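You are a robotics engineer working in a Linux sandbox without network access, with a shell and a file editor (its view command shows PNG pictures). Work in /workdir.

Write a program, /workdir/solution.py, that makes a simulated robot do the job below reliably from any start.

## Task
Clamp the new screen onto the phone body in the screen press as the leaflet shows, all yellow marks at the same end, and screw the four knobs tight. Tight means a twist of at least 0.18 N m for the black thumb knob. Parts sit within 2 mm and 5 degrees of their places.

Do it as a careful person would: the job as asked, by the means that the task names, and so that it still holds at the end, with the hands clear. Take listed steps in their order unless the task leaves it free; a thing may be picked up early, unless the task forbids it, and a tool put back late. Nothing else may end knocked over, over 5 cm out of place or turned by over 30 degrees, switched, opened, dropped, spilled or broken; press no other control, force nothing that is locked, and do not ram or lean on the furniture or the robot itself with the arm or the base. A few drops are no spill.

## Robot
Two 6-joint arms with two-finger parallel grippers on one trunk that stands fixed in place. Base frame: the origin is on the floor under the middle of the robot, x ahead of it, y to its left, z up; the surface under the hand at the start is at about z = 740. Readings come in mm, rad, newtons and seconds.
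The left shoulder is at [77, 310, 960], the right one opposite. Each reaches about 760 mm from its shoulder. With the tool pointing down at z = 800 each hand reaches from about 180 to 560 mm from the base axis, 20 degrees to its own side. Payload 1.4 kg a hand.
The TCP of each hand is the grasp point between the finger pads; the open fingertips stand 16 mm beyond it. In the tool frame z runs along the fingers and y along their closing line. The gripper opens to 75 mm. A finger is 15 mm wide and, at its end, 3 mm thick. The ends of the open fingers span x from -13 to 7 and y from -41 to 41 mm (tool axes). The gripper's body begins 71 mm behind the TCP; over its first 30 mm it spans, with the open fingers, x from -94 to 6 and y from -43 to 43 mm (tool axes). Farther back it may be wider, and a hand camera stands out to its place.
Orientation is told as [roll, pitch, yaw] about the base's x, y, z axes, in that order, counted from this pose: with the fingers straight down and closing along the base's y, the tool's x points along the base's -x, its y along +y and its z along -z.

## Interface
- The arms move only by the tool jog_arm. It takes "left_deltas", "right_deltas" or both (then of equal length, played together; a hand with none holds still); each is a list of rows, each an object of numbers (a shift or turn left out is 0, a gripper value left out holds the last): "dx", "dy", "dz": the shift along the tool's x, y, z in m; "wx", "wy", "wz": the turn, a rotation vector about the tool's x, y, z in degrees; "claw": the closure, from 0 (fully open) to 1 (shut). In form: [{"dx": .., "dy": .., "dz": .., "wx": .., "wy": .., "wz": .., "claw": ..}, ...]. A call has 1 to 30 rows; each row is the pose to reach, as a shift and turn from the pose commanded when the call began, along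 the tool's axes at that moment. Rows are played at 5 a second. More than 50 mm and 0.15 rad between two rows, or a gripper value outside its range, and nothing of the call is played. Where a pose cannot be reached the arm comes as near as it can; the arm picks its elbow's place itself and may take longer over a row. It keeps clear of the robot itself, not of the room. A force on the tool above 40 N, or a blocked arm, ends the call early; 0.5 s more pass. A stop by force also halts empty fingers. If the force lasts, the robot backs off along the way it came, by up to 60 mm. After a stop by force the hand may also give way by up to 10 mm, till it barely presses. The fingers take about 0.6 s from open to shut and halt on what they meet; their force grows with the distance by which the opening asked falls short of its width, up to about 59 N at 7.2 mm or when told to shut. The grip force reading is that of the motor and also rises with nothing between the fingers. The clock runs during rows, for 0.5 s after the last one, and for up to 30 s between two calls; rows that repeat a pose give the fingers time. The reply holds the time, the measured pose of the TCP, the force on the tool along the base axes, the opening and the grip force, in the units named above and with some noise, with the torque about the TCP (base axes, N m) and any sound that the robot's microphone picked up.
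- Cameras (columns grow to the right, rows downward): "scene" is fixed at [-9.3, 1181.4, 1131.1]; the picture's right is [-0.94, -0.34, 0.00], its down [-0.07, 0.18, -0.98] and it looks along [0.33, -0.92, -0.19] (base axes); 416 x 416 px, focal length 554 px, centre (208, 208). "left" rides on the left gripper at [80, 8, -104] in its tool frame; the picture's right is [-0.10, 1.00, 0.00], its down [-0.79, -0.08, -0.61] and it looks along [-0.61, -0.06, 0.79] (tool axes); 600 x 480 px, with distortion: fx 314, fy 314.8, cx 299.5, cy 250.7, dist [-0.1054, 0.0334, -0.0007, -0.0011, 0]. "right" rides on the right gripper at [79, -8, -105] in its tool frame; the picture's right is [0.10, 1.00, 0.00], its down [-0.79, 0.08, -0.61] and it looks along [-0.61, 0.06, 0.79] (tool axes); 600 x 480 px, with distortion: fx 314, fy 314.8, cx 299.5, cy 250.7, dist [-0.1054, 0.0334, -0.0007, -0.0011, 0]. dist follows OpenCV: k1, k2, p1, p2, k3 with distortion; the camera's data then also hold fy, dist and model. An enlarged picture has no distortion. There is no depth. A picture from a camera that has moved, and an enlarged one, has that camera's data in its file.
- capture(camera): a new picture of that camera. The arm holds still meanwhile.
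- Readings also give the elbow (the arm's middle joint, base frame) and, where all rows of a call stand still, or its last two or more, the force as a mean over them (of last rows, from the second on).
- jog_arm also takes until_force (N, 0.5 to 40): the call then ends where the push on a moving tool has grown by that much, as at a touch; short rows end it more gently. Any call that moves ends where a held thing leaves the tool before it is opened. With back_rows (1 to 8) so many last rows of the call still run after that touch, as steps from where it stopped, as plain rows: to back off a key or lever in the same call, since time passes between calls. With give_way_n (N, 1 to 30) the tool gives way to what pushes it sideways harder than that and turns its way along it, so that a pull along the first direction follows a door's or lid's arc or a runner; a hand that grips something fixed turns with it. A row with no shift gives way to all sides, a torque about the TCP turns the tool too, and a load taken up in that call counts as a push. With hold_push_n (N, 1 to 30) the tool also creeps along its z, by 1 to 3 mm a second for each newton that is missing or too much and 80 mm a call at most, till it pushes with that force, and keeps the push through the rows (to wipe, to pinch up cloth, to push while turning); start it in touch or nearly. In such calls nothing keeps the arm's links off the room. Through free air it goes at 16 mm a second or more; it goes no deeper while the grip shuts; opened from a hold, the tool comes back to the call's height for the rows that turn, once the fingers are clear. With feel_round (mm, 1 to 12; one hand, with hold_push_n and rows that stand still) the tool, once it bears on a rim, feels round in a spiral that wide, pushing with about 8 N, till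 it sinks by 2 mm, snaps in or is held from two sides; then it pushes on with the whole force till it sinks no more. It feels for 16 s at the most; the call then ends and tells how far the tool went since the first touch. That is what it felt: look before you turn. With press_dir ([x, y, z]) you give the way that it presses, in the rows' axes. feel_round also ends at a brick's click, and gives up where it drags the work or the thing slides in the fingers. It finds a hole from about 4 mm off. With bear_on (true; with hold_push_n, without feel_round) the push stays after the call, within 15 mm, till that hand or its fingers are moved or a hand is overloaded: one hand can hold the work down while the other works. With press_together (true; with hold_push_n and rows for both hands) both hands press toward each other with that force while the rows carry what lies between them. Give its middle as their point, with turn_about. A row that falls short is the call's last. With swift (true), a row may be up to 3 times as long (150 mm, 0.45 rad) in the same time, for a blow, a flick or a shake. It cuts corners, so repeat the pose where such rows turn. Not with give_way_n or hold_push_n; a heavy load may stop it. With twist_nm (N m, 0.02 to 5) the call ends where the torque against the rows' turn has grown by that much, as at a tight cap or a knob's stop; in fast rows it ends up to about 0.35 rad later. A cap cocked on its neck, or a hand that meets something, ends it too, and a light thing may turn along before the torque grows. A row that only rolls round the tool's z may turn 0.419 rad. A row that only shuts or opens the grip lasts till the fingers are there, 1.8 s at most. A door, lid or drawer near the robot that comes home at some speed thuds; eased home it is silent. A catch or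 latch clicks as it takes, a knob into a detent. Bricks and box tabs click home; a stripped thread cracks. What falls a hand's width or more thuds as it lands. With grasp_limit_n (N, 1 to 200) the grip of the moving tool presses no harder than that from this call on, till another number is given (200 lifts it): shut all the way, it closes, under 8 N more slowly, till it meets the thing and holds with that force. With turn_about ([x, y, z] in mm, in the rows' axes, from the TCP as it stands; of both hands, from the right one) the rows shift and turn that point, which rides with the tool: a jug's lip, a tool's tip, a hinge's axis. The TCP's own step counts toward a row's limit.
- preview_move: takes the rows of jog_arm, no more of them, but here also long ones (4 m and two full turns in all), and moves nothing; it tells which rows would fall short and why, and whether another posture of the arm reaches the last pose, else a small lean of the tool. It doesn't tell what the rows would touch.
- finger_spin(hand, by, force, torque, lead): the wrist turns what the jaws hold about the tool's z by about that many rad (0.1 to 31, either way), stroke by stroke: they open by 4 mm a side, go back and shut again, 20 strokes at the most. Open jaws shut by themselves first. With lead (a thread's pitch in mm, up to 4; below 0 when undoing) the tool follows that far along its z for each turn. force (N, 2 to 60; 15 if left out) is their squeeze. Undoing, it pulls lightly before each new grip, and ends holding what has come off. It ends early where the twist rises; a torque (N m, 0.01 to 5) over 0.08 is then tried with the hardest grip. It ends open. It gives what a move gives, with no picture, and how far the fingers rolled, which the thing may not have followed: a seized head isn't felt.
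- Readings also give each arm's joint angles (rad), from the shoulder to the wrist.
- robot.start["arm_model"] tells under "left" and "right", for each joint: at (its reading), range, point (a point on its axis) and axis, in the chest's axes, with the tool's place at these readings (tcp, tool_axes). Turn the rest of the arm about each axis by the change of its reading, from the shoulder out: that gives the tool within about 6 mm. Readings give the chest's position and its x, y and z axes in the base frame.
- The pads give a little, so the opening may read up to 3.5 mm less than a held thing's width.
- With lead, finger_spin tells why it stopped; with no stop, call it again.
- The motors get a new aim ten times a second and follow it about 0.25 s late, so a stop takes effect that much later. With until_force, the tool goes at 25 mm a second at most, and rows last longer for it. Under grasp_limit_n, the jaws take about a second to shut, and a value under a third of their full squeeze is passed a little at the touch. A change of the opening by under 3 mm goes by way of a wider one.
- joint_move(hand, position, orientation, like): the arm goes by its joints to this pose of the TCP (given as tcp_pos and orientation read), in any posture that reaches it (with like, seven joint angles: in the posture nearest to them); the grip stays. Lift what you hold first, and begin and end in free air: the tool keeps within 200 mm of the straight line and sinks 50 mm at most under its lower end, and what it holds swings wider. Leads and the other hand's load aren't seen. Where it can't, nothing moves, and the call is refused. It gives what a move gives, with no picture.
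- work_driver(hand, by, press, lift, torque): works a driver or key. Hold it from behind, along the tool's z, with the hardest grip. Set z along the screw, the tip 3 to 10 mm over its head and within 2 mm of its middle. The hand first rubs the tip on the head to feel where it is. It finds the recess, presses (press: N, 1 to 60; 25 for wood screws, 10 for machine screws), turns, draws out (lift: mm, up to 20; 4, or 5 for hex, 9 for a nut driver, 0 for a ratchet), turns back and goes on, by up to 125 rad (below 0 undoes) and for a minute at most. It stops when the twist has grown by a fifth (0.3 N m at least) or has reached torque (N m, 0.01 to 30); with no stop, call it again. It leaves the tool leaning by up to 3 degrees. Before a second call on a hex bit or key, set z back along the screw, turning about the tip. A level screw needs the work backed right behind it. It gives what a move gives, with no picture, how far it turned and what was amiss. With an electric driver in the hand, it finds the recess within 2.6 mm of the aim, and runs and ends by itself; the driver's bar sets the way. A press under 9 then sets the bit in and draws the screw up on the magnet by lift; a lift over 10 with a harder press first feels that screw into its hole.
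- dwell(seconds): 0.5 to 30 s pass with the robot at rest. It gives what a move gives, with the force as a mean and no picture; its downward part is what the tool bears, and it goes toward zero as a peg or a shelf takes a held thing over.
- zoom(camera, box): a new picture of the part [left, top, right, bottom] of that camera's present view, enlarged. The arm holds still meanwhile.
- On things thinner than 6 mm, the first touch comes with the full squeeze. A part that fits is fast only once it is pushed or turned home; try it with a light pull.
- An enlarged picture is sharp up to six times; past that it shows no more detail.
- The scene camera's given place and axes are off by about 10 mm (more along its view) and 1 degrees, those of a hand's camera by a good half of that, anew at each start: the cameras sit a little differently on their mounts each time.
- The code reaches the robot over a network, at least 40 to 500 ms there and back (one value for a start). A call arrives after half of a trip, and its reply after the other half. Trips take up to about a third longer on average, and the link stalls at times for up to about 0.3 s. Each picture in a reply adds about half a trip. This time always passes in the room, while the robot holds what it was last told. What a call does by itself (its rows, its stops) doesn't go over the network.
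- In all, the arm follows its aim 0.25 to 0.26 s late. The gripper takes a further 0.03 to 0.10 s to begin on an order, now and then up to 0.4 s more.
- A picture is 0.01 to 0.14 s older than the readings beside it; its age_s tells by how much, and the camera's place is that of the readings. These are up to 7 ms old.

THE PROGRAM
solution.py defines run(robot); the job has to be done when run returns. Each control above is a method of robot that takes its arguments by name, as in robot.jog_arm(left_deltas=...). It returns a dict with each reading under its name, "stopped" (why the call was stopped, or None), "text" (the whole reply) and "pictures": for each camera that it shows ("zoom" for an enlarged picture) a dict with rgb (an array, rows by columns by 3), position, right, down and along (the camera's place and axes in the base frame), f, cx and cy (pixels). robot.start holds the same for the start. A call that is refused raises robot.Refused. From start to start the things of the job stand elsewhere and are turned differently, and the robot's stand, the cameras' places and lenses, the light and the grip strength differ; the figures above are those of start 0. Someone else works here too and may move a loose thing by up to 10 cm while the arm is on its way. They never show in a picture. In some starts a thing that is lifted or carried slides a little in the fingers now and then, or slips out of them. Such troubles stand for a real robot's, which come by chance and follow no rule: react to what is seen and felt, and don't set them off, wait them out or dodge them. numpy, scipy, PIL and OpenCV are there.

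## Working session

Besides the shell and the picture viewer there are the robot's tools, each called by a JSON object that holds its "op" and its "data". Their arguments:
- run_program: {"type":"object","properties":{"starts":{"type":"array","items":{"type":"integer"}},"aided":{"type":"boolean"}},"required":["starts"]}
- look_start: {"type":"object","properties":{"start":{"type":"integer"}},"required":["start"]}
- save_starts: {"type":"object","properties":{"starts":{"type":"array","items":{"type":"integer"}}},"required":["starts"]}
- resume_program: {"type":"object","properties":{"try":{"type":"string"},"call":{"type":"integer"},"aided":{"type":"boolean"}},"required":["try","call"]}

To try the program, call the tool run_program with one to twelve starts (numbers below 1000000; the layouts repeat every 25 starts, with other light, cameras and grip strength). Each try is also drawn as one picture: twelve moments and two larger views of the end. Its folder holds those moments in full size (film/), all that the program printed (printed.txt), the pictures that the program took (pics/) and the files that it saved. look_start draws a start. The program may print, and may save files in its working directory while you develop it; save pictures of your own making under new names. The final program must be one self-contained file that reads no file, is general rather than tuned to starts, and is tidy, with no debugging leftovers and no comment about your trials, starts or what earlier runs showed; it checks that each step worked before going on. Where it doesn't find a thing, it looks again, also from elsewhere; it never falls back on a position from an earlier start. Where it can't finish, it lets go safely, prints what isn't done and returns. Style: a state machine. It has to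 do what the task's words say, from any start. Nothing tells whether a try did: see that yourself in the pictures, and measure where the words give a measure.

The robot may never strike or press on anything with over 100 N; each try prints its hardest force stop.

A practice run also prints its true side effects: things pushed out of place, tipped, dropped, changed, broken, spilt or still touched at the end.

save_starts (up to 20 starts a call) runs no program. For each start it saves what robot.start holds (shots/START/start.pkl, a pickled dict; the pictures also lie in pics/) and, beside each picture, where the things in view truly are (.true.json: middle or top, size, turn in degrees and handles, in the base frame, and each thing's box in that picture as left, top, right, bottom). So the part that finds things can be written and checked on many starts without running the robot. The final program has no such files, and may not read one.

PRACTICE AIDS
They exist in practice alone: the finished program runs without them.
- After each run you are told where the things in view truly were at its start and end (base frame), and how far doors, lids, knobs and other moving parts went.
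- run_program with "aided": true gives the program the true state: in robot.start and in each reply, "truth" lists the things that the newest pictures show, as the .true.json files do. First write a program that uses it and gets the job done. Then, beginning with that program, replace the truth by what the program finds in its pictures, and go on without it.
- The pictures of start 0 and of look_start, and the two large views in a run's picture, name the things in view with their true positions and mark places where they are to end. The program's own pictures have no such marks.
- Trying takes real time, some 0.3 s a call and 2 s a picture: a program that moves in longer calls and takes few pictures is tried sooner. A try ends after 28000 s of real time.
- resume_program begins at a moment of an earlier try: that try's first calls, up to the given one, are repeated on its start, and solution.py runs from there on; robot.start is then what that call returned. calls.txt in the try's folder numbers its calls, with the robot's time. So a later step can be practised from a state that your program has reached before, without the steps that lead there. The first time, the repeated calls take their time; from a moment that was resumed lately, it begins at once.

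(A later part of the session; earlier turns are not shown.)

```bash
cd /workdir && cat src/70_job.py
```

```text
# ---------------------------------------------------------------- the job

class State(Enum):
    CALIBRATE = auto()
    SURVEY = auto()
    CHOOSE = auto()
    MEASURE = auto()
    PICK = auto()
    SET_DOWN = auto()
    INSERT = auto()
    START_KNOB = auto()
    RUN_DOWN = auto()
    VERIFY = auto()
    TIGHTEN = auto()
    INSPECT = auto()
    RECOVER = auto()
    LEAVE = auto()
    END = auto()


PRESS_LOOKOUTS = [(520, 100), (520, -50), (450, 220), (400, 50), (580, 160), (450, -180)]
SURVEY_POINTS = [(610, 110), (470, 100), (320, 110), (320, 330), (470, 330), (610, 330)]
FINGERTIP_BOX = [155, 120, 445, 300]
SEARCH = [(0, 0), (0, 0), (-1.2, 0), (1.2, 0), (0, 0), (-0.7, 1), (-0.7, -1), (0.7, 1), (0.7, -1), (-2.5, 0), (2.5, 0)]
CARRY_GRIP, SPIN_GRIP, TIGHT_GRIP = 200, 20, 45
RUN_DOWN_Z = KNOB.seat_z        # a knob that goes lower on its own tips its bar
TIGHT_TWIST = 0.45              # N m; up to 0.2 of it is the friction in the wrist
MOST_SETBACKS, MOST_SURVEYS, MOST_ROUNDS = 40, 6, 14


class Job:
    """Each state has a method of its name, which gives the next state or raises a Setback."""

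    def __init__(self, robot):
        self.robot, self.bench = robot, Bench()
        self.left, self.right = self.arms = Arm(robot, "left"), Arm(robot, "right")
        self.arm = None             # the arm that is at work; the other one is parked
        self.part = self.grasp = None
        self.holding = False
        self.board_colours = {}
        self.calibrated = self.press_lost = False
        self.setbacks = self.surveys = self.rounds = 0

    def after_setback(self, state):
        self.setbacks += 1
        if state in (State.PICK, State.SET_DOWN):
            self.bench.failed_tips.append(self.grasp.tip)
        if state is State.LEAVE:
            return State.END
        return State.RECOVER if self.setbacks < MOST_SETBACKS + 4 * self.holding else State.LEAVE

    def left_undone(self):
        missing = [f"{kind.name} not in the press" for kind in LEAFLET for _ in self.bench.free_seats(kind)]
        return missing + ["knob not tight" for knob in self.knobs if not knob.tight]

    @property
    def knobs(self):
        return [part for part in self.bench.shape.seated if part.kind is KNOB]

    # ------------------------------------------------------------ states

    def calibrate(self):
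        """Finds the press, and from many views of it how each arm's readings are off."""
        bench, tips, sightings = self.bench, {}, []
        for arm in self.arms:
            arm.anchor()
            self.park(arm)
        for arm in self.arms:
            self.use(arm)
            tips[arm] = self.find_fingertips()
            arm.mount = moved(arm.read_mount, -apply(arm.read_mount, tips[arm]))
            view, fit = self.find_press()
            prior = level(np.r_[fit.frame[:2, 3], PRESS_Z], heading(fit.frame[:3, 0]))
            for joints in [None, *self.varied_viewpoints(prior[:3, 3])]:
                if joints is not None:
                    arm.travel(joints, z=TRAVEL_Z + 15)
                    view = arm.look(bench.press[:3, 3], 115)
                    guesses = [moved(bench.press, EZ * z, EZ * yaw * DEG) for z in (-10, 0, 10) for yaw in (-3, 0, 3)]
                    loose = spread_of(30, 30, 6, 6)
                    fit = refine([view], bench.shape, locate([view], bench.shape, guesses, loose, 35).frame, loose, 2)
                if fit.good(0.7):
                    sightings.append((arm, arm.angles, inverse(view.frame) @ fit.frame))
                    bench.press = bench.board = calibrate(self.arms, sightings, tips, prior)
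            if sum(sighting[0] is arm for sighting in sightings) < (3 if self.setbacks else 5):
                raise Setback(f"the {arm.side} camera has too few good views of the press")
        self.calibrated = True
        return State.SURVEY

    def survey(self):
        """Looks over the whole bench, each time from other places."""
        self.bench.loose = []
        nudge, yaw = 40 * toward(2.0 * self.surveys) * min(self.surveys, 1), 0.4 * np.sin(2.0 * self.surveys)
        self.surveys += 1
        for arm in (self.right, self.left):
            self.use(arm)
            views = [self.look_from_above(np.array([x, arm.sign * y, TABLE_Z]) + nudge, 340, yaw) for x, y in SURVEY_POINTS]
            views = [view for view in views if view is not None]
            self.board_colours[arm] = board_colour(views, self.bench.board)
            for view in views:
                self.note_parts(view)
        return State.CHOOSE

    def choose(self):
        kind = next((kind for kind in LEAFLET if self.bench.free_seats(kind)), None)
        if any(knob.frame[2, 3] > RUN_DOWN_Z + 0.3 for knob in self.knobs):
            return State.RUN_DOWN
        if kind is None:
            return State.TIGHTEN if self.left_undone() and self.rounds < MOST_ROUNDS else State.LEAVE
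        least = SURE if self.surveys < 2 else 0.7 if self.surveys < 3 else 0
        candidates = [part for part in self.bench.loose if part.kind is kind and part.score > least]
        if not candidates:
            return State.SURVEY if self.surveys < MOST_SURVEYS else State.LEAVE
        self.part = max(candidates, key=lambda part: part.score)
        return State.MEASURE

    def measure(self):
        """Finds from two near views how the chosen part lies, and plans how to take it."""
        part, kind, bench = self.part, self.part.kind, self.bench
        arm = self.use(self.left if part.middle[1] > -60 + (part.middle[0] - 400) / 3 else self.right)
        views, frame = [], None
        for joints in self.stereo_viewpoints(part.middle, 225 + kind.length / 4, (48 if kind is KNOB else 30) * DEG):
            arm.travel(joints, FULL_GAP)
            views.append(arm.look(part.middle, kind.length / 2 + 28))
        fit = views and find_lie(views, kind, part.frame)
        if fit and fit.good(0.75 if kind is COLLAR else 0.6):
            frame = marked_end_first(views, kind, fit.frame) if kind in MARKED else fit.frame
        if frame is None or bench.is_seated(Part(kind, frame), 3 if kind.flat else 10):
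            bench.loose.remove(part)
            if part.score > SURE:
                self.look_around(part.middle)
            return State.CHOOSE
        part.frame, part.score = stood_up(kind, frame), MEASURED
        self.grasp = bench.plan(self.left, self.right, part)
        if self.grasp is None:
            bench.loose.remove(part)
            raise Setback(f"a {kind.name} cannot be reached")
        return State.PICK

    def pick(self):
        part, kind, grasp = self.part, self.part.kind, self.grasp
        arm = self.use(grasp.arm)
        self.straddle()
        grasp.grip = grasp.taken = settled(kind, inverse(arm.tip) @ stood_up(kind, part.frame))
        self.holding = True
        arm.set_gap(0, grasp_limit_n=CARRY_GRIP)
        self.check_hold()
        arm.rise(40)
        self.check_hold()
        self.sight_grip(arm.look(apply(arm.tip @ grasp.grip, kind.middle), kind.length / 2 + 20))
        if grasp.seat is None:
            return State.SET_DOWN
        return State.START_KNOB if kind is KNOB else State.INSERT

    def set_down(self):
        """Puts the held part where the left hand can take it well, or else back where it was."""
        arm, grasp = self.arm, self.grasp
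        joints = self.bench.to_ground(arm, self.part, grasp.grip, self.left)
        joints = grasp.joints if joints is None else joints
        grasp.tip, grasp.seat = forward(arm.sign, joints), None
        arm.travel(arm.at_height(joints, grasp.tip[2, 3] + 14), pace=0.6)
        self.check_hold()
        arm.aim(grasp.tip, np.zeros(3), 5, 25)
        arm.swing(grasp.tip[2, 3] - 6)
        self.let_go()
        return State.MEASURE if self.setbacks < MOST_SETBACKS else State.LEAVE

    def insert(self):
        """Sets the held part on its pins or studs, aiming anew from each touch until it slides down them."""
        arm, kind = self.arm, self.part.kind
        self.hover()
        for offset in SEARCH:
            self.touch_down(offset)
            if self.height_in_press() > kind.entry_z - 1.2:
                arm.swing(arm.tip[2, 3] + 9)
            elif self.slide_home():
                self.let_go()
                return State.VERIFY
            else:
                arm.rise(kind.entry_z + 14 - self.height_in_press())
                self.sight_work()
        raise Setback(f"the {kind.name} does not go in")

    def start_knob(self):
        """Sets the knob on its stud and turns it under a light push, until a light pull no longer lifts it."""
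        arm = self.arm
        for offset in SEARCH:
            self.hover()
            self.touch_down(offset)
            stud = apply(self.bench.press, self.grasp.seat[:3, 3])
            tips = [moved(turned_about(arm.tip, stud, -EZ * turn), -6 * EZ) for turn in np.linspace(0, FIRST_TURN, 13)[1:]]
            commands = arm.led([self.reach(tip) for tip in tips])
            arm.play(commands + commands[-1:])
            if self.is_stuck():
                return self.leave_on_thread()
        raise Setback("the knob does not find its thread")

    def run_down(self):
        """Turns the highest knob down until it is about to bear on its collar."""
        knob = max(self.knobs, key=lambda knob: knob.frame[2, 3])
        path = self.go_to_knob(knob)
        for _ in range(40):
            left = (knob.frame[2, 3] - RUN_DOWN_Z) / THREAD_PITCH * 2 * np.pi
            if left < 20 * DEG:
                return State.INSPECT
            self.turn_knob(knob, path[:int(left / STROKE_STEP) + 2])
        raise Setback("the knob does not run down")

    def verify(self):
        """Sees whether the part that was just let go sits in its place."""
        part, kind, bench = self.part, self.part.kind, self.bench
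        placed = Part(kind, moved(self.grasp.seat, EZ * kind.seat_z))
        if not any(self.sight_seated(placed, self.overlook_press(side)) for side in (0, 1)):
            raise Setback(f"the {kind.name} does not sit in its place")
        bench.loose.remove(part)
        bench.shape.seated.append(placed)
        return State.CHOOSE

    def tighten(self):
        """One stroke for each knob in turn, so that the bars stay level, until none of them turns any more."""
        self.rounds += 1
        for knob in self.knobs:
            knob.tight = False
            turned, resisted = self.turn_knob(knob, self.go_to_knob(knob), TIGHT_TWIST)
            knob.tight = resisted and turned < 25 * DEG
        return State.CHOOSE if self.left_undone() else State.INSPECT

    def inspect(self):
        """Sees whether each knob is on its stud, and as far down as its turns say."""
        unseen = self.knobs
        for side in (0, 1):
            if unseen:
                view = self.overlook_press(side)
                unseen = [knob for knob in unseen if not self.sight_seated(knob, view)]
        for knob in unseen:
            self.bench.shape.seated.remove(knob)
            self.look_around(apply(self.bench.press, knob.middle))
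        return State.CHOOSE

    def recover(self):
        """Gets the hand clear, and finds again what may have moved."""
        arm, bench, part = self.arm, self.bench, self.part
        if not self.calibrated:
            return State.CALIBRATE
        if self.holding and self.has_hold() and self.is_stuck():
            if part.kind is KNOB and self.grasp.seat is not None and self.height_in_press() > KNOB.seat_z:
                return self.leave_on_thread()
            self.let_go()
        elif self.holding and not self.has_hold():
            self.let_go()
            part.frame[2, 3] = bench.ground_z(part.middle)
        elif not self.holding:
            arm.set_gap(max(arm.gap, SPIN_GAP))
        arm.rise(max(TRAVEL_Z - arm.tip[2, 3], 10))
        if self.press_lost:
            frame = self.find_press()[1].frame
            bench.press, self.press_lost = level(np.r_[frame[:2, 3], PRESS_Z], heading(frame[:3, 0])), False
        if self.holding:
            return State.SET_DOWN
        if part not in bench.loose:
            return State.INSPECT
        self.look_around(part.middle)
        return State.CHOOSE

    def leave(self):
        if self.holding:
            self.arm.swing(self.bench.ground_z(self.arm.tip[:3, 3]))
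            self.let_go()
        elif self.arm is not None:
            self.arm.set_gap(max(self.arm.gap, SPIN_GAP))
        for arm in self.arms:
            self.park(arm)
        return State.END

    # ------------------------------------------------------------ handling

    @staticmethod
    def park(arm):
        arm.travel(joints_for(arm.sign, pose((290, arm.sign * 420, 940), tool_rotation(0, 0))), FULL_GAP)

    def use(self, arm):
        if self.arm not in (None, arm):
            self.park(self.arm)
        self.arm = arm
        return arm

    def straddle(self):
        """Brings the open fingers down on both sides of the part, correcting the aim by each miss."""
        arm, part, grasp = self.arm, self.part, self.grasp
        top, correction = part.rims[:, 2].max(), np.zeros(3)
        arm.travel(arm.at_height(grasp.joints, top + 14), grasp.gap)
        self.track_part(spread_of(6, 2.5, 1, 3), 14)
        for within in (1.8, 2.4, 3) if part.kind.round else (5, 6, 7):
            arm.aim(moved(grasp.tip, correction), np.zeros(3), 1.0 if part.kind.round else 2.0, 25)
            arm.swing(grasp.tip[2, 3] - (6 if grasp.on_ground else 0))
            self.track_part(spread_of(3, 1.5, 1, 2), 6)
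            miss = grasp.tip[:3, 3] - arm.tip[:3, 3]
            ahead, across, above = miss @ rot(EZ * yaw_of(arm.tip))
            if abs(ahead) < within and abs(across) < 5 and above > -3:
                return
            correction += 0.7 * miss * [1, 1, 0]
            arm.swing(top + 8)
        raise Setback(f"the fingers do not get down beside the {part.kind.name}")

    def has_hold(self):
        return -5 < self.arm.gap - np.ptp(apply(self.grasp.grip, self.part.kind.rims)[:, 1]) < 2.5

    def check_hold(self):
        if not self.has_hold():
            raise Setback(f"the {self.part.kind.name} is not in the fingers")

    def is_stuck(self):
        """Pulls lightly on the held part."""
        arm, z = self.arm, self.arm.tip[2, 3]
        arm.swing(z + 16)
        if arm.tip[2, 3] > z + 9:
            return False
        arm.swing(z)
        return True

    def let_go(self):
        arm, part = self.arm, self.part
        arm.relax()
        part.frame = arm.tip @ self.grasp.grip
        arm.set_gap(max(arm.gap, part.kind.width - 2) + (10 if part.kind.flat else 16))
        self.holding = False
        arm.rise(45)

    def leave_on_thread(self):
        self.bench.loose.remove(self.part)
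        z = THREAD_START - THREAD_PITCH * FIRST_TURN / (2 * np.pi)
        self.bench.shape.seated.append(Part(KNOB, moved(self.grasp.seat, EZ * z)))
        self.let_go()
        return State.RUN_DOWN

    def reach(self, tip):
        joints, _ = nearest_joints(self.arm.sign, tip, tip[:3, 3], 3 * DEG)
        if joints is None:
            raise Setback("the place is out of reach")
        return joints

    def go_to_knob(self, knob):
        """Brings the open fingers over a seated knob. Gives the path of a stroke."""
        arm = self.use(self.left)
        path = self.bench.stroke(arm, knob)
        if len(path) > 3:
            arm.travel(arm.at_height(path[0], PRESS_Z + STUD_TOP + 25), SPIN_GAP, z=TRAVEL_Z - 10)
            self.sight_press(arm.look())
            path = self.bench.stroke(arm, knob)
        if len(path) <= 3:
            raise Setback("there is no room to turn a knob")
        return path

    def turn_knob(self, knob, path, twist=None):
        """One stroke along the path. Gives how far it turned and whether the twist, if one is given, ended it."""
        arm, start = self.arm, forward(self.arm.sign, path[0])
        if norm(arm.tip[:3, 3] - start[:3, 3]) > 4:
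            arm.aim(start, np.zeros(3), 2, 0)
            arm.swing(start[2, 3])
        arm.play([arm.command], 0, grasp_limit_n=SPIN_GRIP if twist is None else TIGHT_GRIP)
        if not -5 < arm.gap - KNOB.width < 2.5:
            raise Setback("the knob is not between the fingers")
        yaw = yaw_of(arm.tip)
        if twist is None:
            commands = arm.led(path[1:])
            stopped = arm.send(commands + commands[-1:])
        else:
            stopped = arm.send(arm.led(np.vstack([np.linspace(*pair, 4)[1:] for pair in zip(path, path[1:])])), twist_nm=twist)
        turned = wrap(yaw - yaw_of(arm.tip))
        knob.frame = moved(knob.frame, -EZ * THREAD_PITCH * turned / (2 * np.pi))
        if twist is None:
            commands = arm.led(path[-2::-1])
            arm.play([arm.command, *commands, commands[-1], path[0] - arm.offsets], SPIN_GAP)
        else:
            arm.set_gap(SPIN_GAP)
        return turned, "torque" in (stopped or "")

    def hover(self):
        arm, goal = self.arm, self.grasp.goal
        z = forward(arm.sign, goal)[2, 3] + 18
        arm.travel(arm.at_height(goal, z), z=z if norm(arm.tip[:3, 3] - forward(arm.sign, goal)[:3, 3]) < 30 else TRAVEL_Z, pace=0.6)
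        self.sight_work()
        self.aim_at_seat((0, 0), 2.5)
        self.sight_work()

    def aim_at_seat(self, offset, within):
        """Aims the held part at its entry, or beside it by an offset ahead of and across the hand."""
        arm, kind, grasp = self.arm, self.part.kind, self.grasp
        yaw = yaw_of(forward(arm.sign, grasp.goal))
        entry = moved(self.bench.press @ moved(grasp.seat, EZ * kind.entry_z), rot(EZ * yaw)[:, :2] @ offset)
        arm.aim(hand_for(kind, entry, grasp.grip, yaw), grasp.grip[:3, 3], within, 0 if kind.round else 47)

    def touch_down(self, offset):
        """Swings the held part down on its entry, or beside it by an offset."""
        arm, kind = self.arm, self.part.kind
        self.aim_at_seat(offset, 0.5 if kind is KNOB else 0.7)
        arm.swing(arm.tip[2, 3] - self.height_in_press() + kind.entry_z - 7.5)
        self.sight_work()

    def slide_home(self):
        """Lowers the part along its guides as far as the fingertips have room. Gives whether it got there."""
        arm, kind = self.arm, self.part.kind

        def way_left(points):
            tip = inverse(self.bench.press) @ arm.tip
            fingers_below = max(self.height_in_press() - tip[2, 3], 0)
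            return apply(tip @ self.grasp.grip, points)[..., 2].max() - kind.seat_z - fingers_below

        for beyond in (4, 8):
            if way_left(np.zeros(3)) > 3:
                arm.lower(arm.tip[2, 3] - way_left(np.zeros(3)) - beyond)
                if way_left(np.zeros(3)) > 3:
                    arm.play(arm.command + WRIST_SHAKE)
                self.sight_work()
        return way_left(kind.rims * [1, 1, 0]) < 6

    def height_in_press(self):
        return (inverse(self.bench.press) @ self.arm.tip @ self.grasp.grip)[2, 3]

    # ------------------------------------------------------------ looking

    def look_from_above(self, point, distance, yaw):
        options = (self.arm.viewpoint(point, distance, yaw, lean * DEG) for lean in range(0, 50, 4))
        joints = next((joints for joints in options if joints is not None), None)
        if joints is None:
            return None
        self.arm.travel(joints, None if self.holding else FULL_GAP)
        return self.arm.look()

    def varied_viewpoints(self, point):
        arm = self.arm
        options = [arm.viewpoint(point, distance, bearing(arm.sign, point) + yaw * DEG, lean * DEG)
                   for distance, yaw, lean in product((230, 270, 320), range(-80, 81, 20), range(-10, 61, 10))]
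        options = [joints for joints in options if joints is not None and forward(arm.sign, joints)[2, 3] > TRAVEL_Z + 15]
        chosen = [arm.joints]
        for _ in range(min(8, len(options))):
            chosen.append(max(options, key=lambda joints: norm((joints - np.array(chosen)) * [2, 1, 1, 1, 1, 0.4]).min()))
        return sorted(chosen[1:], key=lambda joints: joints[5])

    def stereo_viewpoints(self, point, distance, apart):
        """The steepest view of a point, and one from about this angle beside it."""
        arm, options = self.arm, []
        for yaw, lean, farther in product(range(-60, 61, 20), range(-15, 51, 5), (0, 40, 80)):
            joints = arm.viewpoint(point, distance + farther, bearing(arm.sign, point) + yaw * DEG, lean * DEG)
            if joints is not None and forward(arm.sign, joints)[2, 3] > TRAVEL_Z - 10:
                ray = unit(apply(forward(arm.sign, joints), arm.mount[:3, 3]) - point)
                options.append((np.arccos(ray[2]) + abs(yaw) / 600 + farther / 250 + 0.1 * strain(joints), ray, joints))
        if not options:
            return ()
        _, first_ray, first = min(options, key=lambda option: option[0])
        second = min(options, key=lambda option: option[0] + 3 * abs(norm(option[1] - first_ray) - apart))[2]
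        return first, second

    def find_fingertips(self):
        arm, views = self.arm, []
        for x, y, lean in ((290, 420, 0), (270, 280, -10), (330, 200, -15), (330, 480, -15), (290, 350, 0)):
            arm.travel(joints_for(arm.sign, pose((x, arm.sign * y, 940), tool_rotation(0, lean * DEG))), FULL_GAP)
            views.append(arm.look(box=FINGERTIP_BOX))
            middle = fingertips(views[-2:], arm.read_mount) if len(views) > 1 else None
            if middle is not None:
                return middle
        raise Setback(f"the {arm.side} camera does not show its fingertips")

    def find_press(self):
        known = [] if self.bench.press is None else [self.bench.press[:2, 3]]
        for (x, y), (distance, aside) in product(known + PRESS_LOOKOUTS, ((350, 0), (310, 0.4))):
            point = np.array([x, y, PRESS_Z])
            view = self.look_from_above(point, distance, bearing(self.arm.sign, point) + aside)
            fit = view and spot_press(view, self.bench.shape)
            if fit:
                return view, fit
        raise Setback("the press is nowhere to be seen")

    def note_parts(self, view):
        bench = self.bench
        for new in spot_parts(view, self.board_colours[self.arm], bench.ground_z):
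            kind = new.kind
            if bench.is_seated(new, 15) or apply(inverse(bench.board), new.middle)[0] > BOARD_HALF[0] + 35:
                continue
            twins = [part for part in bench.loose if part.kind is kind and norm(part.middle - new.middle) < 14 + kind.length / 10]
            if all(part.score < new.score for part in twins):
                bench.loose = [part for part in bench.loose if part not in twins] + [new]

    def look_around(self, point):
        for aside in (-0.4, 0.4):
            view = self.look_from_above(point, 330, bearing(self.arm.sign, point) + aside)
            if view is not None:
                self.note_parts(view)

    def track_part(self, spread, reach):
        """Finds the part between the open fingers, and moves the planned grasp along with it."""
        part, kind, grasp = self.part, self.part.kind, self.grasp
        fit = locate([self.arm.look(part.middle, kind.length / 2 + 22)], kind, [part.frame], spread, reach)
        if not fit.good():
            raise Setback(f"the {kind.name} is no longer where it was")
        change = difference(fit.frame, part.frame)
        grasp.tip = moved(turned_about(grasp.tip, part.frame[:3, 3], EZ * change[5]), change[:3])
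        part.frame = fit.frame

    def sight_grip(self, view):
        """Finds how the part lies in the fingers. Its distance from the camera is kept unless it has slid."""
        tip, grasp, kind = self.arm.tip, self.grasp, self.part.kind
        axes = block_diag(tip[:3, :3], tip[:3, :3])
        spread = axes @ np.diag([1, 0.4, 1, 0.3 * DEG, 0.3 * DEG, 0.5 * DEG])
        sight = unit(apply(tip, grasp.taken[:3, 3]) - view.eye)
        spread[:3] -= 0.95 * np.outer(sight, sight) @ spread[:3]
        fit = locate([view], kind, [tip @ grasp.taken], spread, 4)
        if not fit.good(0.75):
            guesses = [turned_about(tip @ grasp.taken, tip[:3, 3], tip[:3, 1] * turn * DEG) for turn in range(-24, 25, 4)]
            slid = locate([view], kind, guesses, axes @ np.diag([4, 0.4, 4, 0.5 * DEG, 5 * DEG, 0.5 * DEG]), 14)
            if slid.good(max(fit.share + 0.15, 0.6)):
                fit, grasp.taken = slid, inverse(tip) @ slid.frame
        if fit.good():
            grasp.grip = inverse(tip) @ fit.frame

    def sight_press(self, view):
        bench = self.bench
        guess = level(bench.press[:3, 3], heading(bench.press[:3, 0]))
        fit = locate([view], bench.shape, [moved(guess, EZ * z) for z in (0, -2.5, 2.5)], spread_of(3, 2, 0.4, 1), 7)
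        if not fit.good():
            self.press_lost = True
            raise Setback("the press is no longer where it was")
        bench.press = fit.frame

    def overlook_press(self, side=0):
        arm, middle = self.use(self.left), apply(self.bench.press, EZ * 25)
        arm.travel(self.stereo_viewpoints(middle, 230, 30 * DEG)[side], FULL_GAP)
        view = arm.look(middle, 100)
        self.sight_press(view)
        return view

    def sight_seated(self, part, view):
        """Whether the part sits in its place in the press. A bar's pose and a knob's height are brought up to date."""
        bench, kind = self.bench, part.kind
        expected = bench.press @ part.frame
        if kind.round:
            view = self.arm.look(apply(expected, kind.middle), 35)
        fit = locate([view], kind, [expected], spread_of(0.1, 3, 0.3, 1) if kind is KNOB else spread_of(2, 0.3, 0.3, 1.5), 4)
        miss = difference(fit.frame, expected)[:3]
        if not fit.good() or norm(miss[:2]) > 2.2:
            return False
        if kind is KNOB:
            if miss[2] > 2.5:
                part.frame, part.tight = moved(part.frame, EZ * miss[2]), False
            return True
        if kind is BAR:
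            part.frame = inverse(bench.press) @ fit.frame
        caught = locate([view], kind, caught_poses(kind, expected), spread_of(2, 1, 1, 1.5), 4, keep=4)
        return miss[2] < 2.5 and caught.share < fit.share + 0.15

    def sight_work(self):
        arm, kind = self.arm, self.part.kind
        self.check_hold()
        centre = apply(arm.tip, self.grasp.grip[:3, 3])
        view = arm.look(centre - EZ * 15, 75 if kind.round else 200)
        self.sight_grip(arm.look(centre, 28) if kind.round else view)
        view.blockers += kind.solids(arm.tip @ self.grasp.grip)
        self.sight_press(view)


def run(robot):
    job, state = Job(robot), State.CALIBRATE
    while state is not State.END:
        try:
            state = getattr(job, state.name.lower())()
        except Exception as setback:        # a Setback, a refused call or a fit that broke down
            print(f"{state.name.lower()}: {setback}")
            state = job.after_setback(state)
    undone = job.left_undone()
    print("Not done: " + "; ".join(undone) if undone else "Done: the screen is clamped and the four knobs are tight.")
```

```bash
cd /workdir && cat src/00_head.py src/50_arm.py src/60_plan.py
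```

```text
"""Clamps a new screen onto a phone body in the screen press.

The leaflet's order is: pad, phone body, screen, press plate, two bars, four collars, four knobs.
The left hand assembles; what it cannot take as it lies is first set down anew by either hand.
Things are found by colour and then measured by fitting their edges in the hand cameras' pictures.
Lengths are in mm and angles in rad; a pose is a 4 x 4 matrix in the robot's base frame.
"""
from dataclasses import dataclass
from enum import Enum, auto
from functools import cached_property, lru_cache
from itertools import product

import cv2
import numpy as np
from scipy.linalg import block_diag
from scipy.ndimage import gaussian_filter1d
from scipy.optimize import least_squares
from scipy.spatial import ConvexHull
from scipy.spatial.transform import Rotation

# ---------------------------------------------------------------- moving

# How far each joint's command has to lead for the joint to keep sliding.
FRICTION = np.array([2, 26, 16, 15, 12, 10]) * 1e-3
# A shake that dies away leaves the wrist joints at their command, whatever their friction.
WRIST_SHAKE = np.outer([30, 30, -22, -22, 15, 15, -9, -9, 0], [0, 0, 0, 1, 1, 0.8]) * 1e-3
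ROW_SHIFT, ROW_TURN, MOST_ROWS = 48.0, 0.145, 30
TRAVEL_Z = PRESS_Z + STUD_TOP + 35


class Setback(Exception):
    """A step did not work out."""


class Arm:
    """Drives one arm joint by joint, and knows how its readings differ from the truth."""

    def __init__(self, robot, side):
        self.robot, self.side, self.sign = robot, side, 1 if side == "left" else -1
        self.offsets = np.zeros(6)          # true joint angles less read ones
        self.sag = np.zeros(3)              # how far the load keeps the wrist joints from their command
        self.note(robot.start)
        self.command = self.angles.copy()
        picture = robot.start["pictures"].get(side) or robot.capture(camera=side)["pictures"][side]
        self.lens = Lens(picture)
        self.read_mount = inverse(forward(self.sign, self.angles)) @ camera_pose(picture)
        self.mount = self.read_mount        # the camera's true pose from the fingertips

    @property
    def joints(self):
        return self.angles + self.offsets

    @property
    def tip(self):
        return forward(self.sign, self.joints)

    def note(self, reply):
        """Takes in the readings of a reply. The tool's position is read more finely than the joints."""
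        read = np.array(reply[self.side + "_joint angles"])
        self.angles = np.array([-self.sign * read[0], read[1], read[3], read[4],
                                self.sign * (read[5] - np.pi / 2), -self.sign * read[6]])
        turn = Rotation.from_euler("xyz", reply[self.side + "_orientation"]).as_matrix() @ FINGERS_DOWN
        self.sharpen(pose(reply[self.side + "_tcp_pos"], turn) @ pose(TIP_IN_TOOL), 6e-4, 6e-4)
        self.gap = reply[self.side + "_finger_gap"]
        self.force = np.array(reply[self.side + "_force"])
        self.torque = np.array(reply[self.side + "_torque"])

    def sharpen(self, read_tip, turn_noise, joint_noise):
        weights = 1 / np.repeat([0.1, turn_noise], 3)
        system = np.vstack([jacobian(self.sign, self.angles) * weights[:, None], np.eye(6) / joint_noise])
        gaps = np.r_[difference(read_tip, forward(self.sign, self.angles)) * weights, np.zeros(6)]
        self.angles = self.angles + np.linalg.lstsq(system, gaps, rcond=None)[0]

    def tcp_at(self, angles):
        return forward(self.sign, angles) @ pose(-TIP_IN_TOOL)

    def steps_between(self, start, end, shift, turn):
        change = difference(self.tcp_at(end), self.tcp_at(start))
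        return max(norm(change[:3]) / shift, norm(change[3:]) / turn, abs(end - start).max() / (1.5 * turn))

    def send(self, commands, gap=None, **options):
        """Plays joint commands as rows. Gives the reason if the robot stopped early."""
        rows = [self.command]
        for command in commands:
            count = int(1.02 * self.steps_between(rows[-1], command, ROW_SHIFT, ROW_TURN)) + 1
            rows += list(np.linspace(rows[-1], command, count + 1)[1:])
        claw = {} if gap is None else {"claw": float(np.clip(1 - gap / FULL_GAP, 0, 1))}
        for first in range(1, len(rows), MOST_ROWS):
            origin, deltas = inverse(self.tcp_at(self.command)), []
            for row in rows[first:first + MOST_ROWS]:
                step = origin @ self.tcp_at(row)
                values = np.r_[step[:3, 3] / 1000, rot_vector(step[:3, :3]) / DEG].tolist()
                deltas.append(dict(zip(("dx", "dy", "dz", "wx", "wy", "wz"), values), **claw))
            reply = self.robot.jog_arm(**{self.side + "_deltas": deltas}, **options)
            self.command = rows[first + len(deltas) - 1]
            self.note(reply)
            if reply["stopped"] or "out of reach" in reply["text"]:
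                self.anchor()
                return reply["stopped"] or "out of reach"
        return None

    def play(self, commands, gap=None, **options):
        stopped = self.send(commands, gap, **options)
        if stopped:
            raise Setback(f"the {self.side} arm stopped: {stopped}")

    def anchor(self):
        """Makes the present pose the commanded one, so that rows count from a known pose."""
        self.command, tcp = self.angles.copy(), self.tcp_at(self.angles)
        orientation = Rotation.from_matrix(tcp[:3, :3] @ FINGERS_DOWN).as_euler("xyz")
        self.note(self.robot.joint_move(hand=self.side, position=tcp[:3, 3].tolist(), orientation=orientation.tolist()))

    def led(self, path):
        """The commands that make the joints follow the path in spite of their friction."""
        path = np.array(path) - self.offsets
        lead, commands = np.zeros(6), []
        for before, row in zip([self.angles, *path], path):
            lead = np.clip(lead + (row - before) / 3e-3, -1, 1)
            commands.append(row + lead * FRICTION)
        return commands

    def follow(self, waypoints, gap=None, pace=1.0):
        """Eases through waypoints of joint angles and comes to rest, with slack joints, at the last."""
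        waypoints = np.array([self.joints, *waypoints])
        lengths = [self.steps_between(a, b, 40 * pace, 0.13 * pace) + 1e-6 for a, b in zip(waypoints, waypoints[1:])]
        marks = np.r_[0, np.cumsum(lengths)]
        count = int(marks[-1]) + 3
        speeds = np.minimum(1, np.minimum(np.arange(1, count + 1) / 2, np.arange(count, 0, -1) / 4))
        times = np.cumsum(speeds) / speeds.sum() * marks[-1]
        commands = self.led(np.array([np.interp(times, marks, column) for column in waypoints.T]).T)
        self.play(commands + [commands[-1], waypoints[-1] - self.offsets], gap)

    def at_height(self, joints, z, point=(0, 0, 0)):
        """The joints with the shoulder alone turned so that a point of the hand lies at the height z."""
        joints = np.array(joints)
        axis = toward(joints[0] + np.pi / 2)
        pivot = np.array([SHOULDER_X, self.sign * SHOULDER_Y, SHOULDER_Z]) + toward(joints[0]) * SHOULDER_OUT
        for _ in range(4):
            here = apply(forward(self.sign, joints), point)
            joints[1] += np.clip((z - here[2]) / min(np.cross(axis, here - pivot)[2], -50), -0.4, 0.4)
        return joints

    def plumb(self, joints, z, step):
        """A path that takes the fingertips to the height z, straight up or down as far as the arm's reach allows."""
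        path, start = [joints], forward(self.sign, joints)[2, 3]
        for height in np.linspace(start, z, int(abs(z - start) / step) + 2)[1:]:
            tip = forward(self.sign, path[-1])
            straight = joints_for(self.sign, moved(tip, (max(0.1 - trunk_room(tip), 0), 0, height - tip[2, 3])))
            path.append(self.at_height(path[-1], height) if straight is None else straight)
        return path

    def travel(self, goal, gap=None, z=TRAVEL_Z, pace=1.0):
        """Goes up to the height z, across, and down to the goal."""
        def raised(joints):
            return self.plumb(joints, max(z, forward(self.sign, joints)[2, 3]), 25)

        up, down = raised(self.joints), raised(goal)[::-1]
        across = [raised(joints)[-1] for joints in np.linspace(up[-1], down[0], 8)]
        self.follow(up + across + down, gap, pace)
        self.sag = np.zeros(3)

    def rise(self, height):
        self.follow(self.plumb(self.joints, self.tip[2, 3] + height, 10), pace=0.25)

    def lower(self, z):
        """Lowers the fingertips straight toward z and leaves them bearing on what they meet."""
        commands = self.led(self.plumb(self.joints, z, 3))
        self.play(commands + commands[-1:] * 2)

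    def swing(self, z, point=(0, 0, 0)):
        """Moves a point of the hand toward the height z by the shoulder alone, friction holding the other joints.

        The arm is so soft that it bears on what it meets with about a newton for each 3 mm that are left."""
        depth = apply(self.tip, point)[2] - z
        goal = self.at_height(self.joints, z, point) - self.offsets
        commands = np.tile(self.command, (int(abs(depth) / 3) + 2, 1))
        commands[:, 1] = np.linspace(self.angles[1], goal[1], len(commands)) + (1 if depth > 0 else -1.25) * FRICTION[1]
        self.play([*commands, commands[-1]])

    def landing(self, want, point):
        """The joints that, by shoulder and wrist alone, give a point of the hand its place and yaw in the pose `want`."""
        joints, free, matched = self.joints, [1, 3, 4, 5], [0, 1, 2, 5]
        for _ in range(4):
            miss = difference(want @ pose(point), forward(self.sign, joints) @ pose(point))
            joints[free] += np.linalg.solve(jacobian(self.sign, joints, point)[np.ix_(matched, free)], miss[matched])
        return joints

    def aim(self, want, point, within, radius):
        """Sets the arm so that swinging down brings a point of the hand to its place in the pose `want`.

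        Only the wrist can make small steps, so the whole arm moves only if the wrist would tilt the hand too much."""
        target = apply(want, point)
        goal, _ = nearest_joints(self.sign, want, target, 12 * DEG)
        if goal is None:
            raise Setback("the place is out of reach")
        if norm(difference(forward(self.sign, self.landing(want, point)), forward(self.sign, goal))[3:]) > 2 * DEG:
            self.follow([self.at_height(goal, max(apply(self.tip, point)[2], target[2] + 14), point)], pace=0.25)
        for shakes in range(10):
            miss = difference(forward(self.sign, self.at_height(self.joints, target[2], point)) @ pose(point), want @ pose(point))
            if norm(miss[:3]) + abs(miss[5]) * radius < within * (1 + shakes / 8):
                break
            wrist = (self.landing(want, point) - self.offsets)[3:]
            self.play(np.r_[self.command[0], self.angles[1], self.command[2], wrist + self.sag] + WRIST_SHAKE)
            self.sag += 0.35 * (wrist - self.angles[3:])

    def relax(self):
        self.play([self.angles])

    def set_gap(self, gap, **options):
        self.play([self.angles] * 3, gap, **options)

    def look(self, point=None, radius=None, box=None):
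        """A view from the hand's camera: all of it, or enlarged around a point."""
        if point is not None:
            seen = apply(inverse(self.tip @ self.mount), point)
            half = np.clip(self.lens.focal[0] * radius / max(seen[2], 50), 40, 240) * np.array([1.25, 1])
            centre = np.clip(self.lens.project(seen), half, self.lens.size - half)
            box = np.r_[centre - half, centre + half].round().astype(int).tolist() if half[1] < 200 else None
        if box is None:
            picture = self.robot.capture(camera=self.side)["pictures"][self.side]
        else:
            picture = self.robot.zoom(camera=self.side, box=box)["pictures"]["zoom"]
        self.sharpen(camera_pose(picture) @ inverse(self.read_mount), 3e-4, 2e-3)
        tip = self.tip
        return View(picture, tip @ self.mount, [solid.at(tip) for solid in hand_solids(round(self.gap))[:-1]])

    def viewpoint(self, point, distance, yaw, lean):
        """The joints from which the point shows at this distance, clear of the fingers; None if there are none."""
        turn = tool_rotation(yaw, lean)
        tip = pose(point - turn @ apply(self.mount, distance * unit([0, -0.36, 1])), turn)
        return joints_for(self.sign, tip)


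def calibrate(arms, sightings, tips, press):
    """Finds the joint offsets, the camera mounts and the press's pose.

    A sighting is an arm, its read angles and the press's pose from its camera; tips are in the cameras' frames."""
    of_an_arm = np.r_[np.array([0.7, 1, 1, 2.3, 2.3, 2.3]) * DEG, np.full(3, 7.0), np.full(3, 0.6 * DEG)]
    spreads = np.r_[np.tile(of_an_arm, len(arms)), 100, 100, 1, 1]

    def unpack(scaled):
        values = scaled * spreads
        own = {arm: (part[:6], moved(arm.read_mount, part[6:9], part[9:]))
               for arm, part in zip(arms, values[:-4].reshape(-1, 12))}
        return own, moved(press, values[-4:-1], EZ * values[-1])

    def misfit(scaled):
        own, frame = unpack(scaled)
        rows = [apply(own[arm][1], tip) / 0.15 for arm, tip in tips.items()]
        for arm, angles, seen in sightings:
            offsets, mount = own[arm]
            error = difference(forward(arm.sign, angles + offsets) @ mount @ seen, frame) / np.repeat([1, 0.3 * DEG], 3)
            rows.append(error / (1 + error @ error / 25) ** 0.25)
        return np.concatenate([scaled, *rows])

    own, frame = unpack(least_squares(misfit, np.zeros(len(spreads)), max_nfev=15).x)
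    for arm in arms:
        arm.offsets, arm.mount = own[arm]
    return frame


# ---------------------------------------------------------------- planning

FIRST_TURN = 60 * DEG       # with which a knob takes its thread
SPIN_GAP, STROKE_STEP = 42, 8 * DEG
AMPLE_ROOM = 5
LEANS = np.r_[-36:42:3, 42:53:1.5] * DEG
EASY_LEANS = (-36 * DEG, 42 * DEG)      # between these the camera keeps well off the ground
WEDGE = np.array([np.sin(WEDGE_LEAN), 0, np.cos(WEDGE_LEAN)])       # a finger's middle line, in tool axes
EASEL = np.array([(BOARD_HALF[0] + 32 + 0.45 * z, y, z) for y in range(-220, 221, 20) for z in range(-20, 220, 20)])
BOARD_RIM = np.vstack([np.linspace(side * BOARD_HALF * start, side * BOARD_HALF, count)
                       for side in (1, -1) for start, count in (((1, -1), 160), ((-1, 1), 70))]) @ np.eye(2, 3) + EZ * (BOARD_Z - PRESS_Z)
SHARED_SPOTS = np.array(list(product(range(280, 480, 15), range(-100, 200, 20), [0.0])))


@dataclass
class Grasp:
    arm: Arm
    tip: np.ndarray         # the fingertips' pose on the part
    joints: np.ndarray
    grip: np.ndarray        # the part's pose from the fingertips once they have shut
    cost: float
    on_ground: bool         # whether the fingers go down until they touch
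    gap: float = FULL_GAP
    room: float = None      # how far the hand keeps off other things
    taken: np.ndarray = None    # the grip as it was last known for sure
    seat: np.ndarray = None     # where the part goes in the press; None if it is to be set down anew
    goal: np.ndarray = None     # the joints that take it there


def tips_around(point, turn, z):
    """The pose of fingertips that reach down to z and have the point in the middle of their pads."""
    heel_below = max(-turn[2] @ HEEL, 0)
    middle_line, point = turn @ WEDGE, point + turn[:, 0] * heel_below
    return pose(point + middle_line * (z + heel_below - point[2]) / middle_line[2], turn)


def settled(kind, grip):
    """The grip as the shutting fingers leave it: the part lies midway between them and square to them."""
    if kind.round:
        across = unit(EY - grip[1, 2] * grip[:3, 2])
    else:
        across = max((side * axis for axis in grip[:3, 1:3].T for side in (1, -1)), key=lambda axis: axis[1])
    turn = unit(np.cross(across, EY)) * np.arccos(min(across[1], 1))
    middle = apply(grip, kind.middle)
    grip = moved(turned_about(grip, middle, turn), -middle[1] * EY)
    return turned_over(kind, grip) if grip[2, 2] > 0 and kind in (BAR, COLLAR) else grip


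def turned_over(kind, frame):
    return frame @ pose(EZ * kind.height, rot(EX * np.pi))


def hand_for(kind, frame, grip, yaw):
    """The fingertips' pose that holds the part at the frame; a round part is turned so that the hand has this yaw."""
    tip = frame @ inverse(grip)
    return turned_about(tip, frame[:3, 3], EZ * (yaw - yaw_of(tip))) if kind.round else tip


def around(points, centre, radius=220):
    return points[norm((points - centre)[:, :2]) < radius]


def yaw_of(tip):
    return heading(np.cross(tip[:3, 1], EZ))


class Bench:
    """What is known to stand where, and the ways of handling a part among it."""

    def __init__(self):
        self.shape = PressShape()
        self.press = self.board = None
        self.loose = []
        self.failed_tips = []       # the fingertips' poses in grasps that did not work out

    def ground_z(self, points, margin=0.0):
        """The height of the table, the board, the press or its stack under the points, each grown by the margin."""
        slabs = [(self.board, BOARD_HALF, BOARD_Z), (self.press, (self.shape.length / 2, self.shape.width / 2), PRESS_Z)]
        slabs += [(self.press @ part.frame, (part.kind.length / 2, part.kind.width / 2),
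                   PRESS_Z + part.kind.seat_z + part.kind.height) for part in self.shape.seated if not part.kind.round]
        return np.max([np.where(np.all(abs(apply(inverse(frame), points)[..., :2]) < np.add(half, margin), -1), top, TABLE_Z)
                       for frame, half, top in slabs], 0)

    def is_seated(self, part, within):
        """Whether what was taken for a loose part is one that already sits in the press."""
        alike = [other for other in self.shape.seated if other.kind is part.kind or other.kind.flat and part.kind.flat]
        return any(norm(apply(self.press, other.middle) - part.middle) < within for other in alike)

    def free_seats(self, kind):
        taken = [part.frame[:2, 3] for part in self.shape.seated if part.kind is kind]
        return [seat for seat in kind.seats if all(norm(seat[:2, 3] - place) > 10 for place in taken)]

    def press_rims(self, above=0.0):
        points = apply(self.press, np.vstack([self.shape.rims, *(part.rims for part in self.shape.seated)]))
        return points[points[:, 2] > above]

    def obstacles(self, but=None):
        return np.vstack([self.press_rims(), apply(self.board, EASEL), apply(self.board, BOARD_RIM),
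                          *(part.rims for part in self.loose if part is not but and part.score > SURE)])

    def room(self, tip, gap, obstacles):
        """How far the hand keeps off the obstacles, and its bulk off the ground."""
        bulk = apply(tip, hand_corners(gap)[-2:])
        distances = [(bulk[..., 2] - min(self.ground_z(bulk, 30).max(), BOARD_Z)).min() - 4]
        obstacles = obstacles[obstacles[:, 2] > min(tip[2, 3], apply(tip, HEEL)[2]) + 1.5]
        if len(obstacles):
            distances += [solid.distance(apply(inverse(tip), obstacles)).min() for solid in hand_solids(gap)]
        return min(distances)

    def failures_near(self, tip):
        return sum(norm(difference(tip, other) * np.repeat([1, 40], 3)) < 16 for other in self.failed_tips)

    def grasps(self, arm, part, leans=LEANS):
        """The ways in which the arm reaches the part, neighbours aside."""
        kind, frame = part.kind, part.frame
        if kind.round and abs(frame[2, 2]) > np.cos(20 * DEG):
            yaws = np.arange(0, 2 * np.pi, 15 * DEG)
        else:
            yaws = heading(frame[:3, 2 if kind.round else 0]) + np.array([0, np.pi])
        offsets = (0,) if kind.round else (0, -5, 5, -20, 20, -35, 35, -48, 48) if kind.flat else (0, -12, 12, -24, 24)
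        for yaw, offset in product(yaws, offsets):
            point = apply(frame, kind.middle + offset * EX)
            sweep = point + np.outer([-1, 0, 1], toward(yaw + np.pi / 2)) * (kind.width / 2 + 10)
            ground = np.r_[self.ground_z(sweep, 6), self.ground_z(sweep, -6)]
            z = max(ground.max(), point[2] - max(kind.middle[2] + 2.5, 0 if kind.flat else kind.width / 2))
            if z > point[2] + 2:
                continue
            for lean in leans:
                tip = tips_around(point, tool_rotation(yaw, lean), z)
                joints = joints_for(arm.sign, tip)
                if joints is not None and trunk_room(tip) > 12:
                    cost = (strain(joints) + (offset / 25) ** 2 + abs(lean - WEDGE_LEAN) + 0.3 * joints[5] ** 2
                            + max(lean - EASY_LEANS[1] + 3 * DEG, 0) / (2 * DEG) + np.ptp(ground) / 4 + (tip[2, 3] - z) / 3
                            + max(3 - trunk_room(tip) / 10, 0) + 2 * self.failures_near(tip))
                    yield Grasp(arm, tip, joints, settled(kind, inverse(tip) @ frame), cost, z < ground.max() + 2)

    def room_for(self, grasp, part, others):
        """Gives the grasp the opening with which the fingers best swing down past the part and its neighbours."""
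        if grasp.room is None:
            heights = np.linspace(grasp.tip[2, 3], part.rims[:, 2].max(), 3)
            tips = [forward(grasp.arm.sign, grasp.arm.at_height(grasp.joints, z)) for z in heights]
            grasp.room = -np.inf
            for gap in np.minimum(part.kind.width + np.array([26, 40, 14]), FULL_GAP):
                if grasp.room <= AMPLE_ROOM:
                    room = min(min(self.room(tip, gap, others), self.room(tip, gap, part.rims) + 2) for tip in tips)
                    if room > grasp.room:
                        grasp.room, grasp.gap = room, gap
        return grasp.room

    def to_seat(self, arm, part, grip):
        """The best free seat for a part that is held so: cost, seat and the joints at its entry."""
        kind, options = part.kind, []
        for seat, end in product(self.free_seats(kind), (0,) if kind.round or kind in MARKED else (0, np.pi)):
            seat = moved(seat, turn=EZ * end)
            entry = self.press @ moved(seat, EZ * kind.entry_z)
            tip = hand_for(kind, entry, grip, bearing(arm.sign, entry[:3, 3]) + FIRST_TURN / 2 * (kind is KNOB))
            joints, tilt = nearest_joints(arm.sign, tip, entry[:3, 3], (10 if kind is BAR else 2) * DEG)
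            home = moved(tip, EZ * (kind.seat_z - kind.entry_z))
            if joints is not None and self.room(home, kind.width + 6, self.press_rims(home[2, 3] + 8)) > 3:
                options.append((strain(joints) + tilt / DEG - seat[0, 3] / 60, seat, joints))
        return min(options, key=lambda option: option[0], default=None)

    def direct(self, arm, part):
        """The grasps with which the arm can take the part straight to a seat, best first."""
        grasps, known = [], {}
        for grasp in self.grasps(arm, part, LEANS[LEANS <= EASY_LEANS[1]]):
            key = (grasp.grip[:3, 2:] * [40, 0.5]).round().astype(int).tobytes(), part.kind.round or grasp.grip[1, 1] > 0
            if key not in known:
                known[key] = self.to_seat(arm, part, grasp.grip)
            if known[key] is not None:
                cost, grasp.seat, grasp.goal = known[key]
                grasp.cost += cost
                grasps.append(grasp)
        return sorted(grasps, key=lambda grasp: grasp.cost)

    def indirect(self, arms, part):
        """The grasps with which the part can be set down anew, first those that leave it upright."""
        grasps = [grasp for arm in arms for grasp in self.grasps(arm, part)]
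        for grasp in grasps:
            upright_at = np.arctan2(-grasp.grip[0, 2], -grasp.grip[2, 2])
            grasp.cost += abs(upright_at - np.clip(upright_at, *EASY_LEANS)) / (3 * DEG)
        return sorted(grasps, key=lambda grasp: grasp.cost)

    def free_spots(self, part, tip, grip):
        """Poses, turned like `tip`, that set the held part down on level ground and clear of everything."""
        lying = Part(part.kind, pose(rotation=tip[:3, :3]) @ grip)
        rims, solid = lying.rims, Solid.around(lying.rims)
        needed = np.vstack([rims, circle(part.kind.width / 2 + 20, lying.middle, 8)[0]])
        ground = np.hstack([self.ground_z(needed[::2] + SHARED_SPOTS[:, None], margin) for margin in (10, -10)])
        short_of_risers = apply(inverse(self.board), rims + SHARED_SPOTS[:, None])[..., 0].max(1) < -15
        others = self.obstacles(part)
        for index in np.nonzero((np.ptp(ground, axis=1) == 0) & (ground[:, 0] < PRESS_Z) & short_of_risers)[0]:
            spot = SHARED_SPOTS[index] + EZ * (ground[index, 0] - min(rims[:, 2].min(), tip[2, :3] @ HEEL, 0))
            level_with = around(others, spot, part.kind.length / 2 + 70) * [1, 1, 0] - SHARED_SPOTS[index] + EZ * lying.middle[2]
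            space = solid.distance(level_with).min(initial=45)
            if space > 12:
                yield norm(spot[:2] - [360, 20]) / 150 + (45 - space) / 10, pose(spot, tip[:3, :3])

    def to_ground(self, arm, part, grip, then):
        """The joints that set the held part down as upright as can be, and if upright within reach of the arm `then`."""
        kind = part.kind
        turns = [rot(EX * roll) @ tool_rotation(0, lean) for roll in (0, -36 * DEG, 36 * DEG)
                 for lean in np.arange(*EASY_LEANS, DEG / 2)]
        turn = max(turns, key=lambda turn: turn[2] @ grip[:3, 2])
        upright = turn[2] @ grip[:3, 2] > np.cos(10 * DEG)
        options = []
        for yaw in np.arange(0, 2 * np.pi, 20 * DEG):
            for cost, tip in self.free_spots(part, pose(rotation=rot(EZ * yaw) @ turn), grip):
                joints = joints_for(arm.sign, tip)
                if joints is not None and trunk_room(tip) > 25 and not self.failures_near(tip):
                    options.append((cost + strain(joints) + 0.3 * wrap(yaw) ** 2, tip, joints, yaw))
        options.sort(key=lambda option: option[0])
        clear, tried = [], set()
        for _, tip, joints, yaw in options:
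            if yaw not in tried and self.room(tip, round(kind.width + 14), self.obstacles(part)) > 6:
                if not upright or self.direct(then, Part(kind, tip @ grip)):
                    return joints
                clear.append(joints)
                tried.add(yaw)
        return clear[0] if clear else None

    def plan(self, left, right, part):
        """How to go on with the part: straight to its seat if the left arm can, else to where it then can."""
        others = around(self.obstacles(part), part.middle)
        grasps = self.direct(left, part) + self.indirect((left, right), part)
        return next((grasp for least in (AMPLE_ROOM, 2, -1, -4, -8, -15) for grasp in grasps
                     if self.room_for(grasp, part, others) > least), None)

    def stroke(self, arm, knob):
        """The longest clockwise path of the hand around a seated knob, as joint angles."""
        centre = apply(self.press, knob.frame[:3, 3] * [1, 1, 0] + EZ * (STUD_TOP + 5))
        obstacles = around(self.obstacles(), centre)
        obstacles = obstacles[norm((obstacles - centre)[:, :2]) > KNOB.width]

        def side(sign, lean, least_elbow):
            for yaw in bearing(arm.sign, centre) + sign * np.arange(0.5, 9) * STROKE_STEP:
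                tip = tips_around(centre, tool_rotation(yaw, lean), centre[2] - 10)
                joints = joints_for(arm.sign, tip)
                if joints is None or joints[2] < least_elbow or strain(joints) > 1 or self.room(tip, SPIN_GAP, obstacles) < 5:
                    return
                yield joints

        best = []
        for least_elbow in (1.05, 0.9, 0.7):
            for lean in np.arange(18, 38, 3) * DEG:
                path = list(side(1, lean, least_elbow))[::-1] + list(side(-1, lean, least_elbow))
                best = path if len(path) > len(best) else best
            if len(best) > 8:
                break
        return best
```

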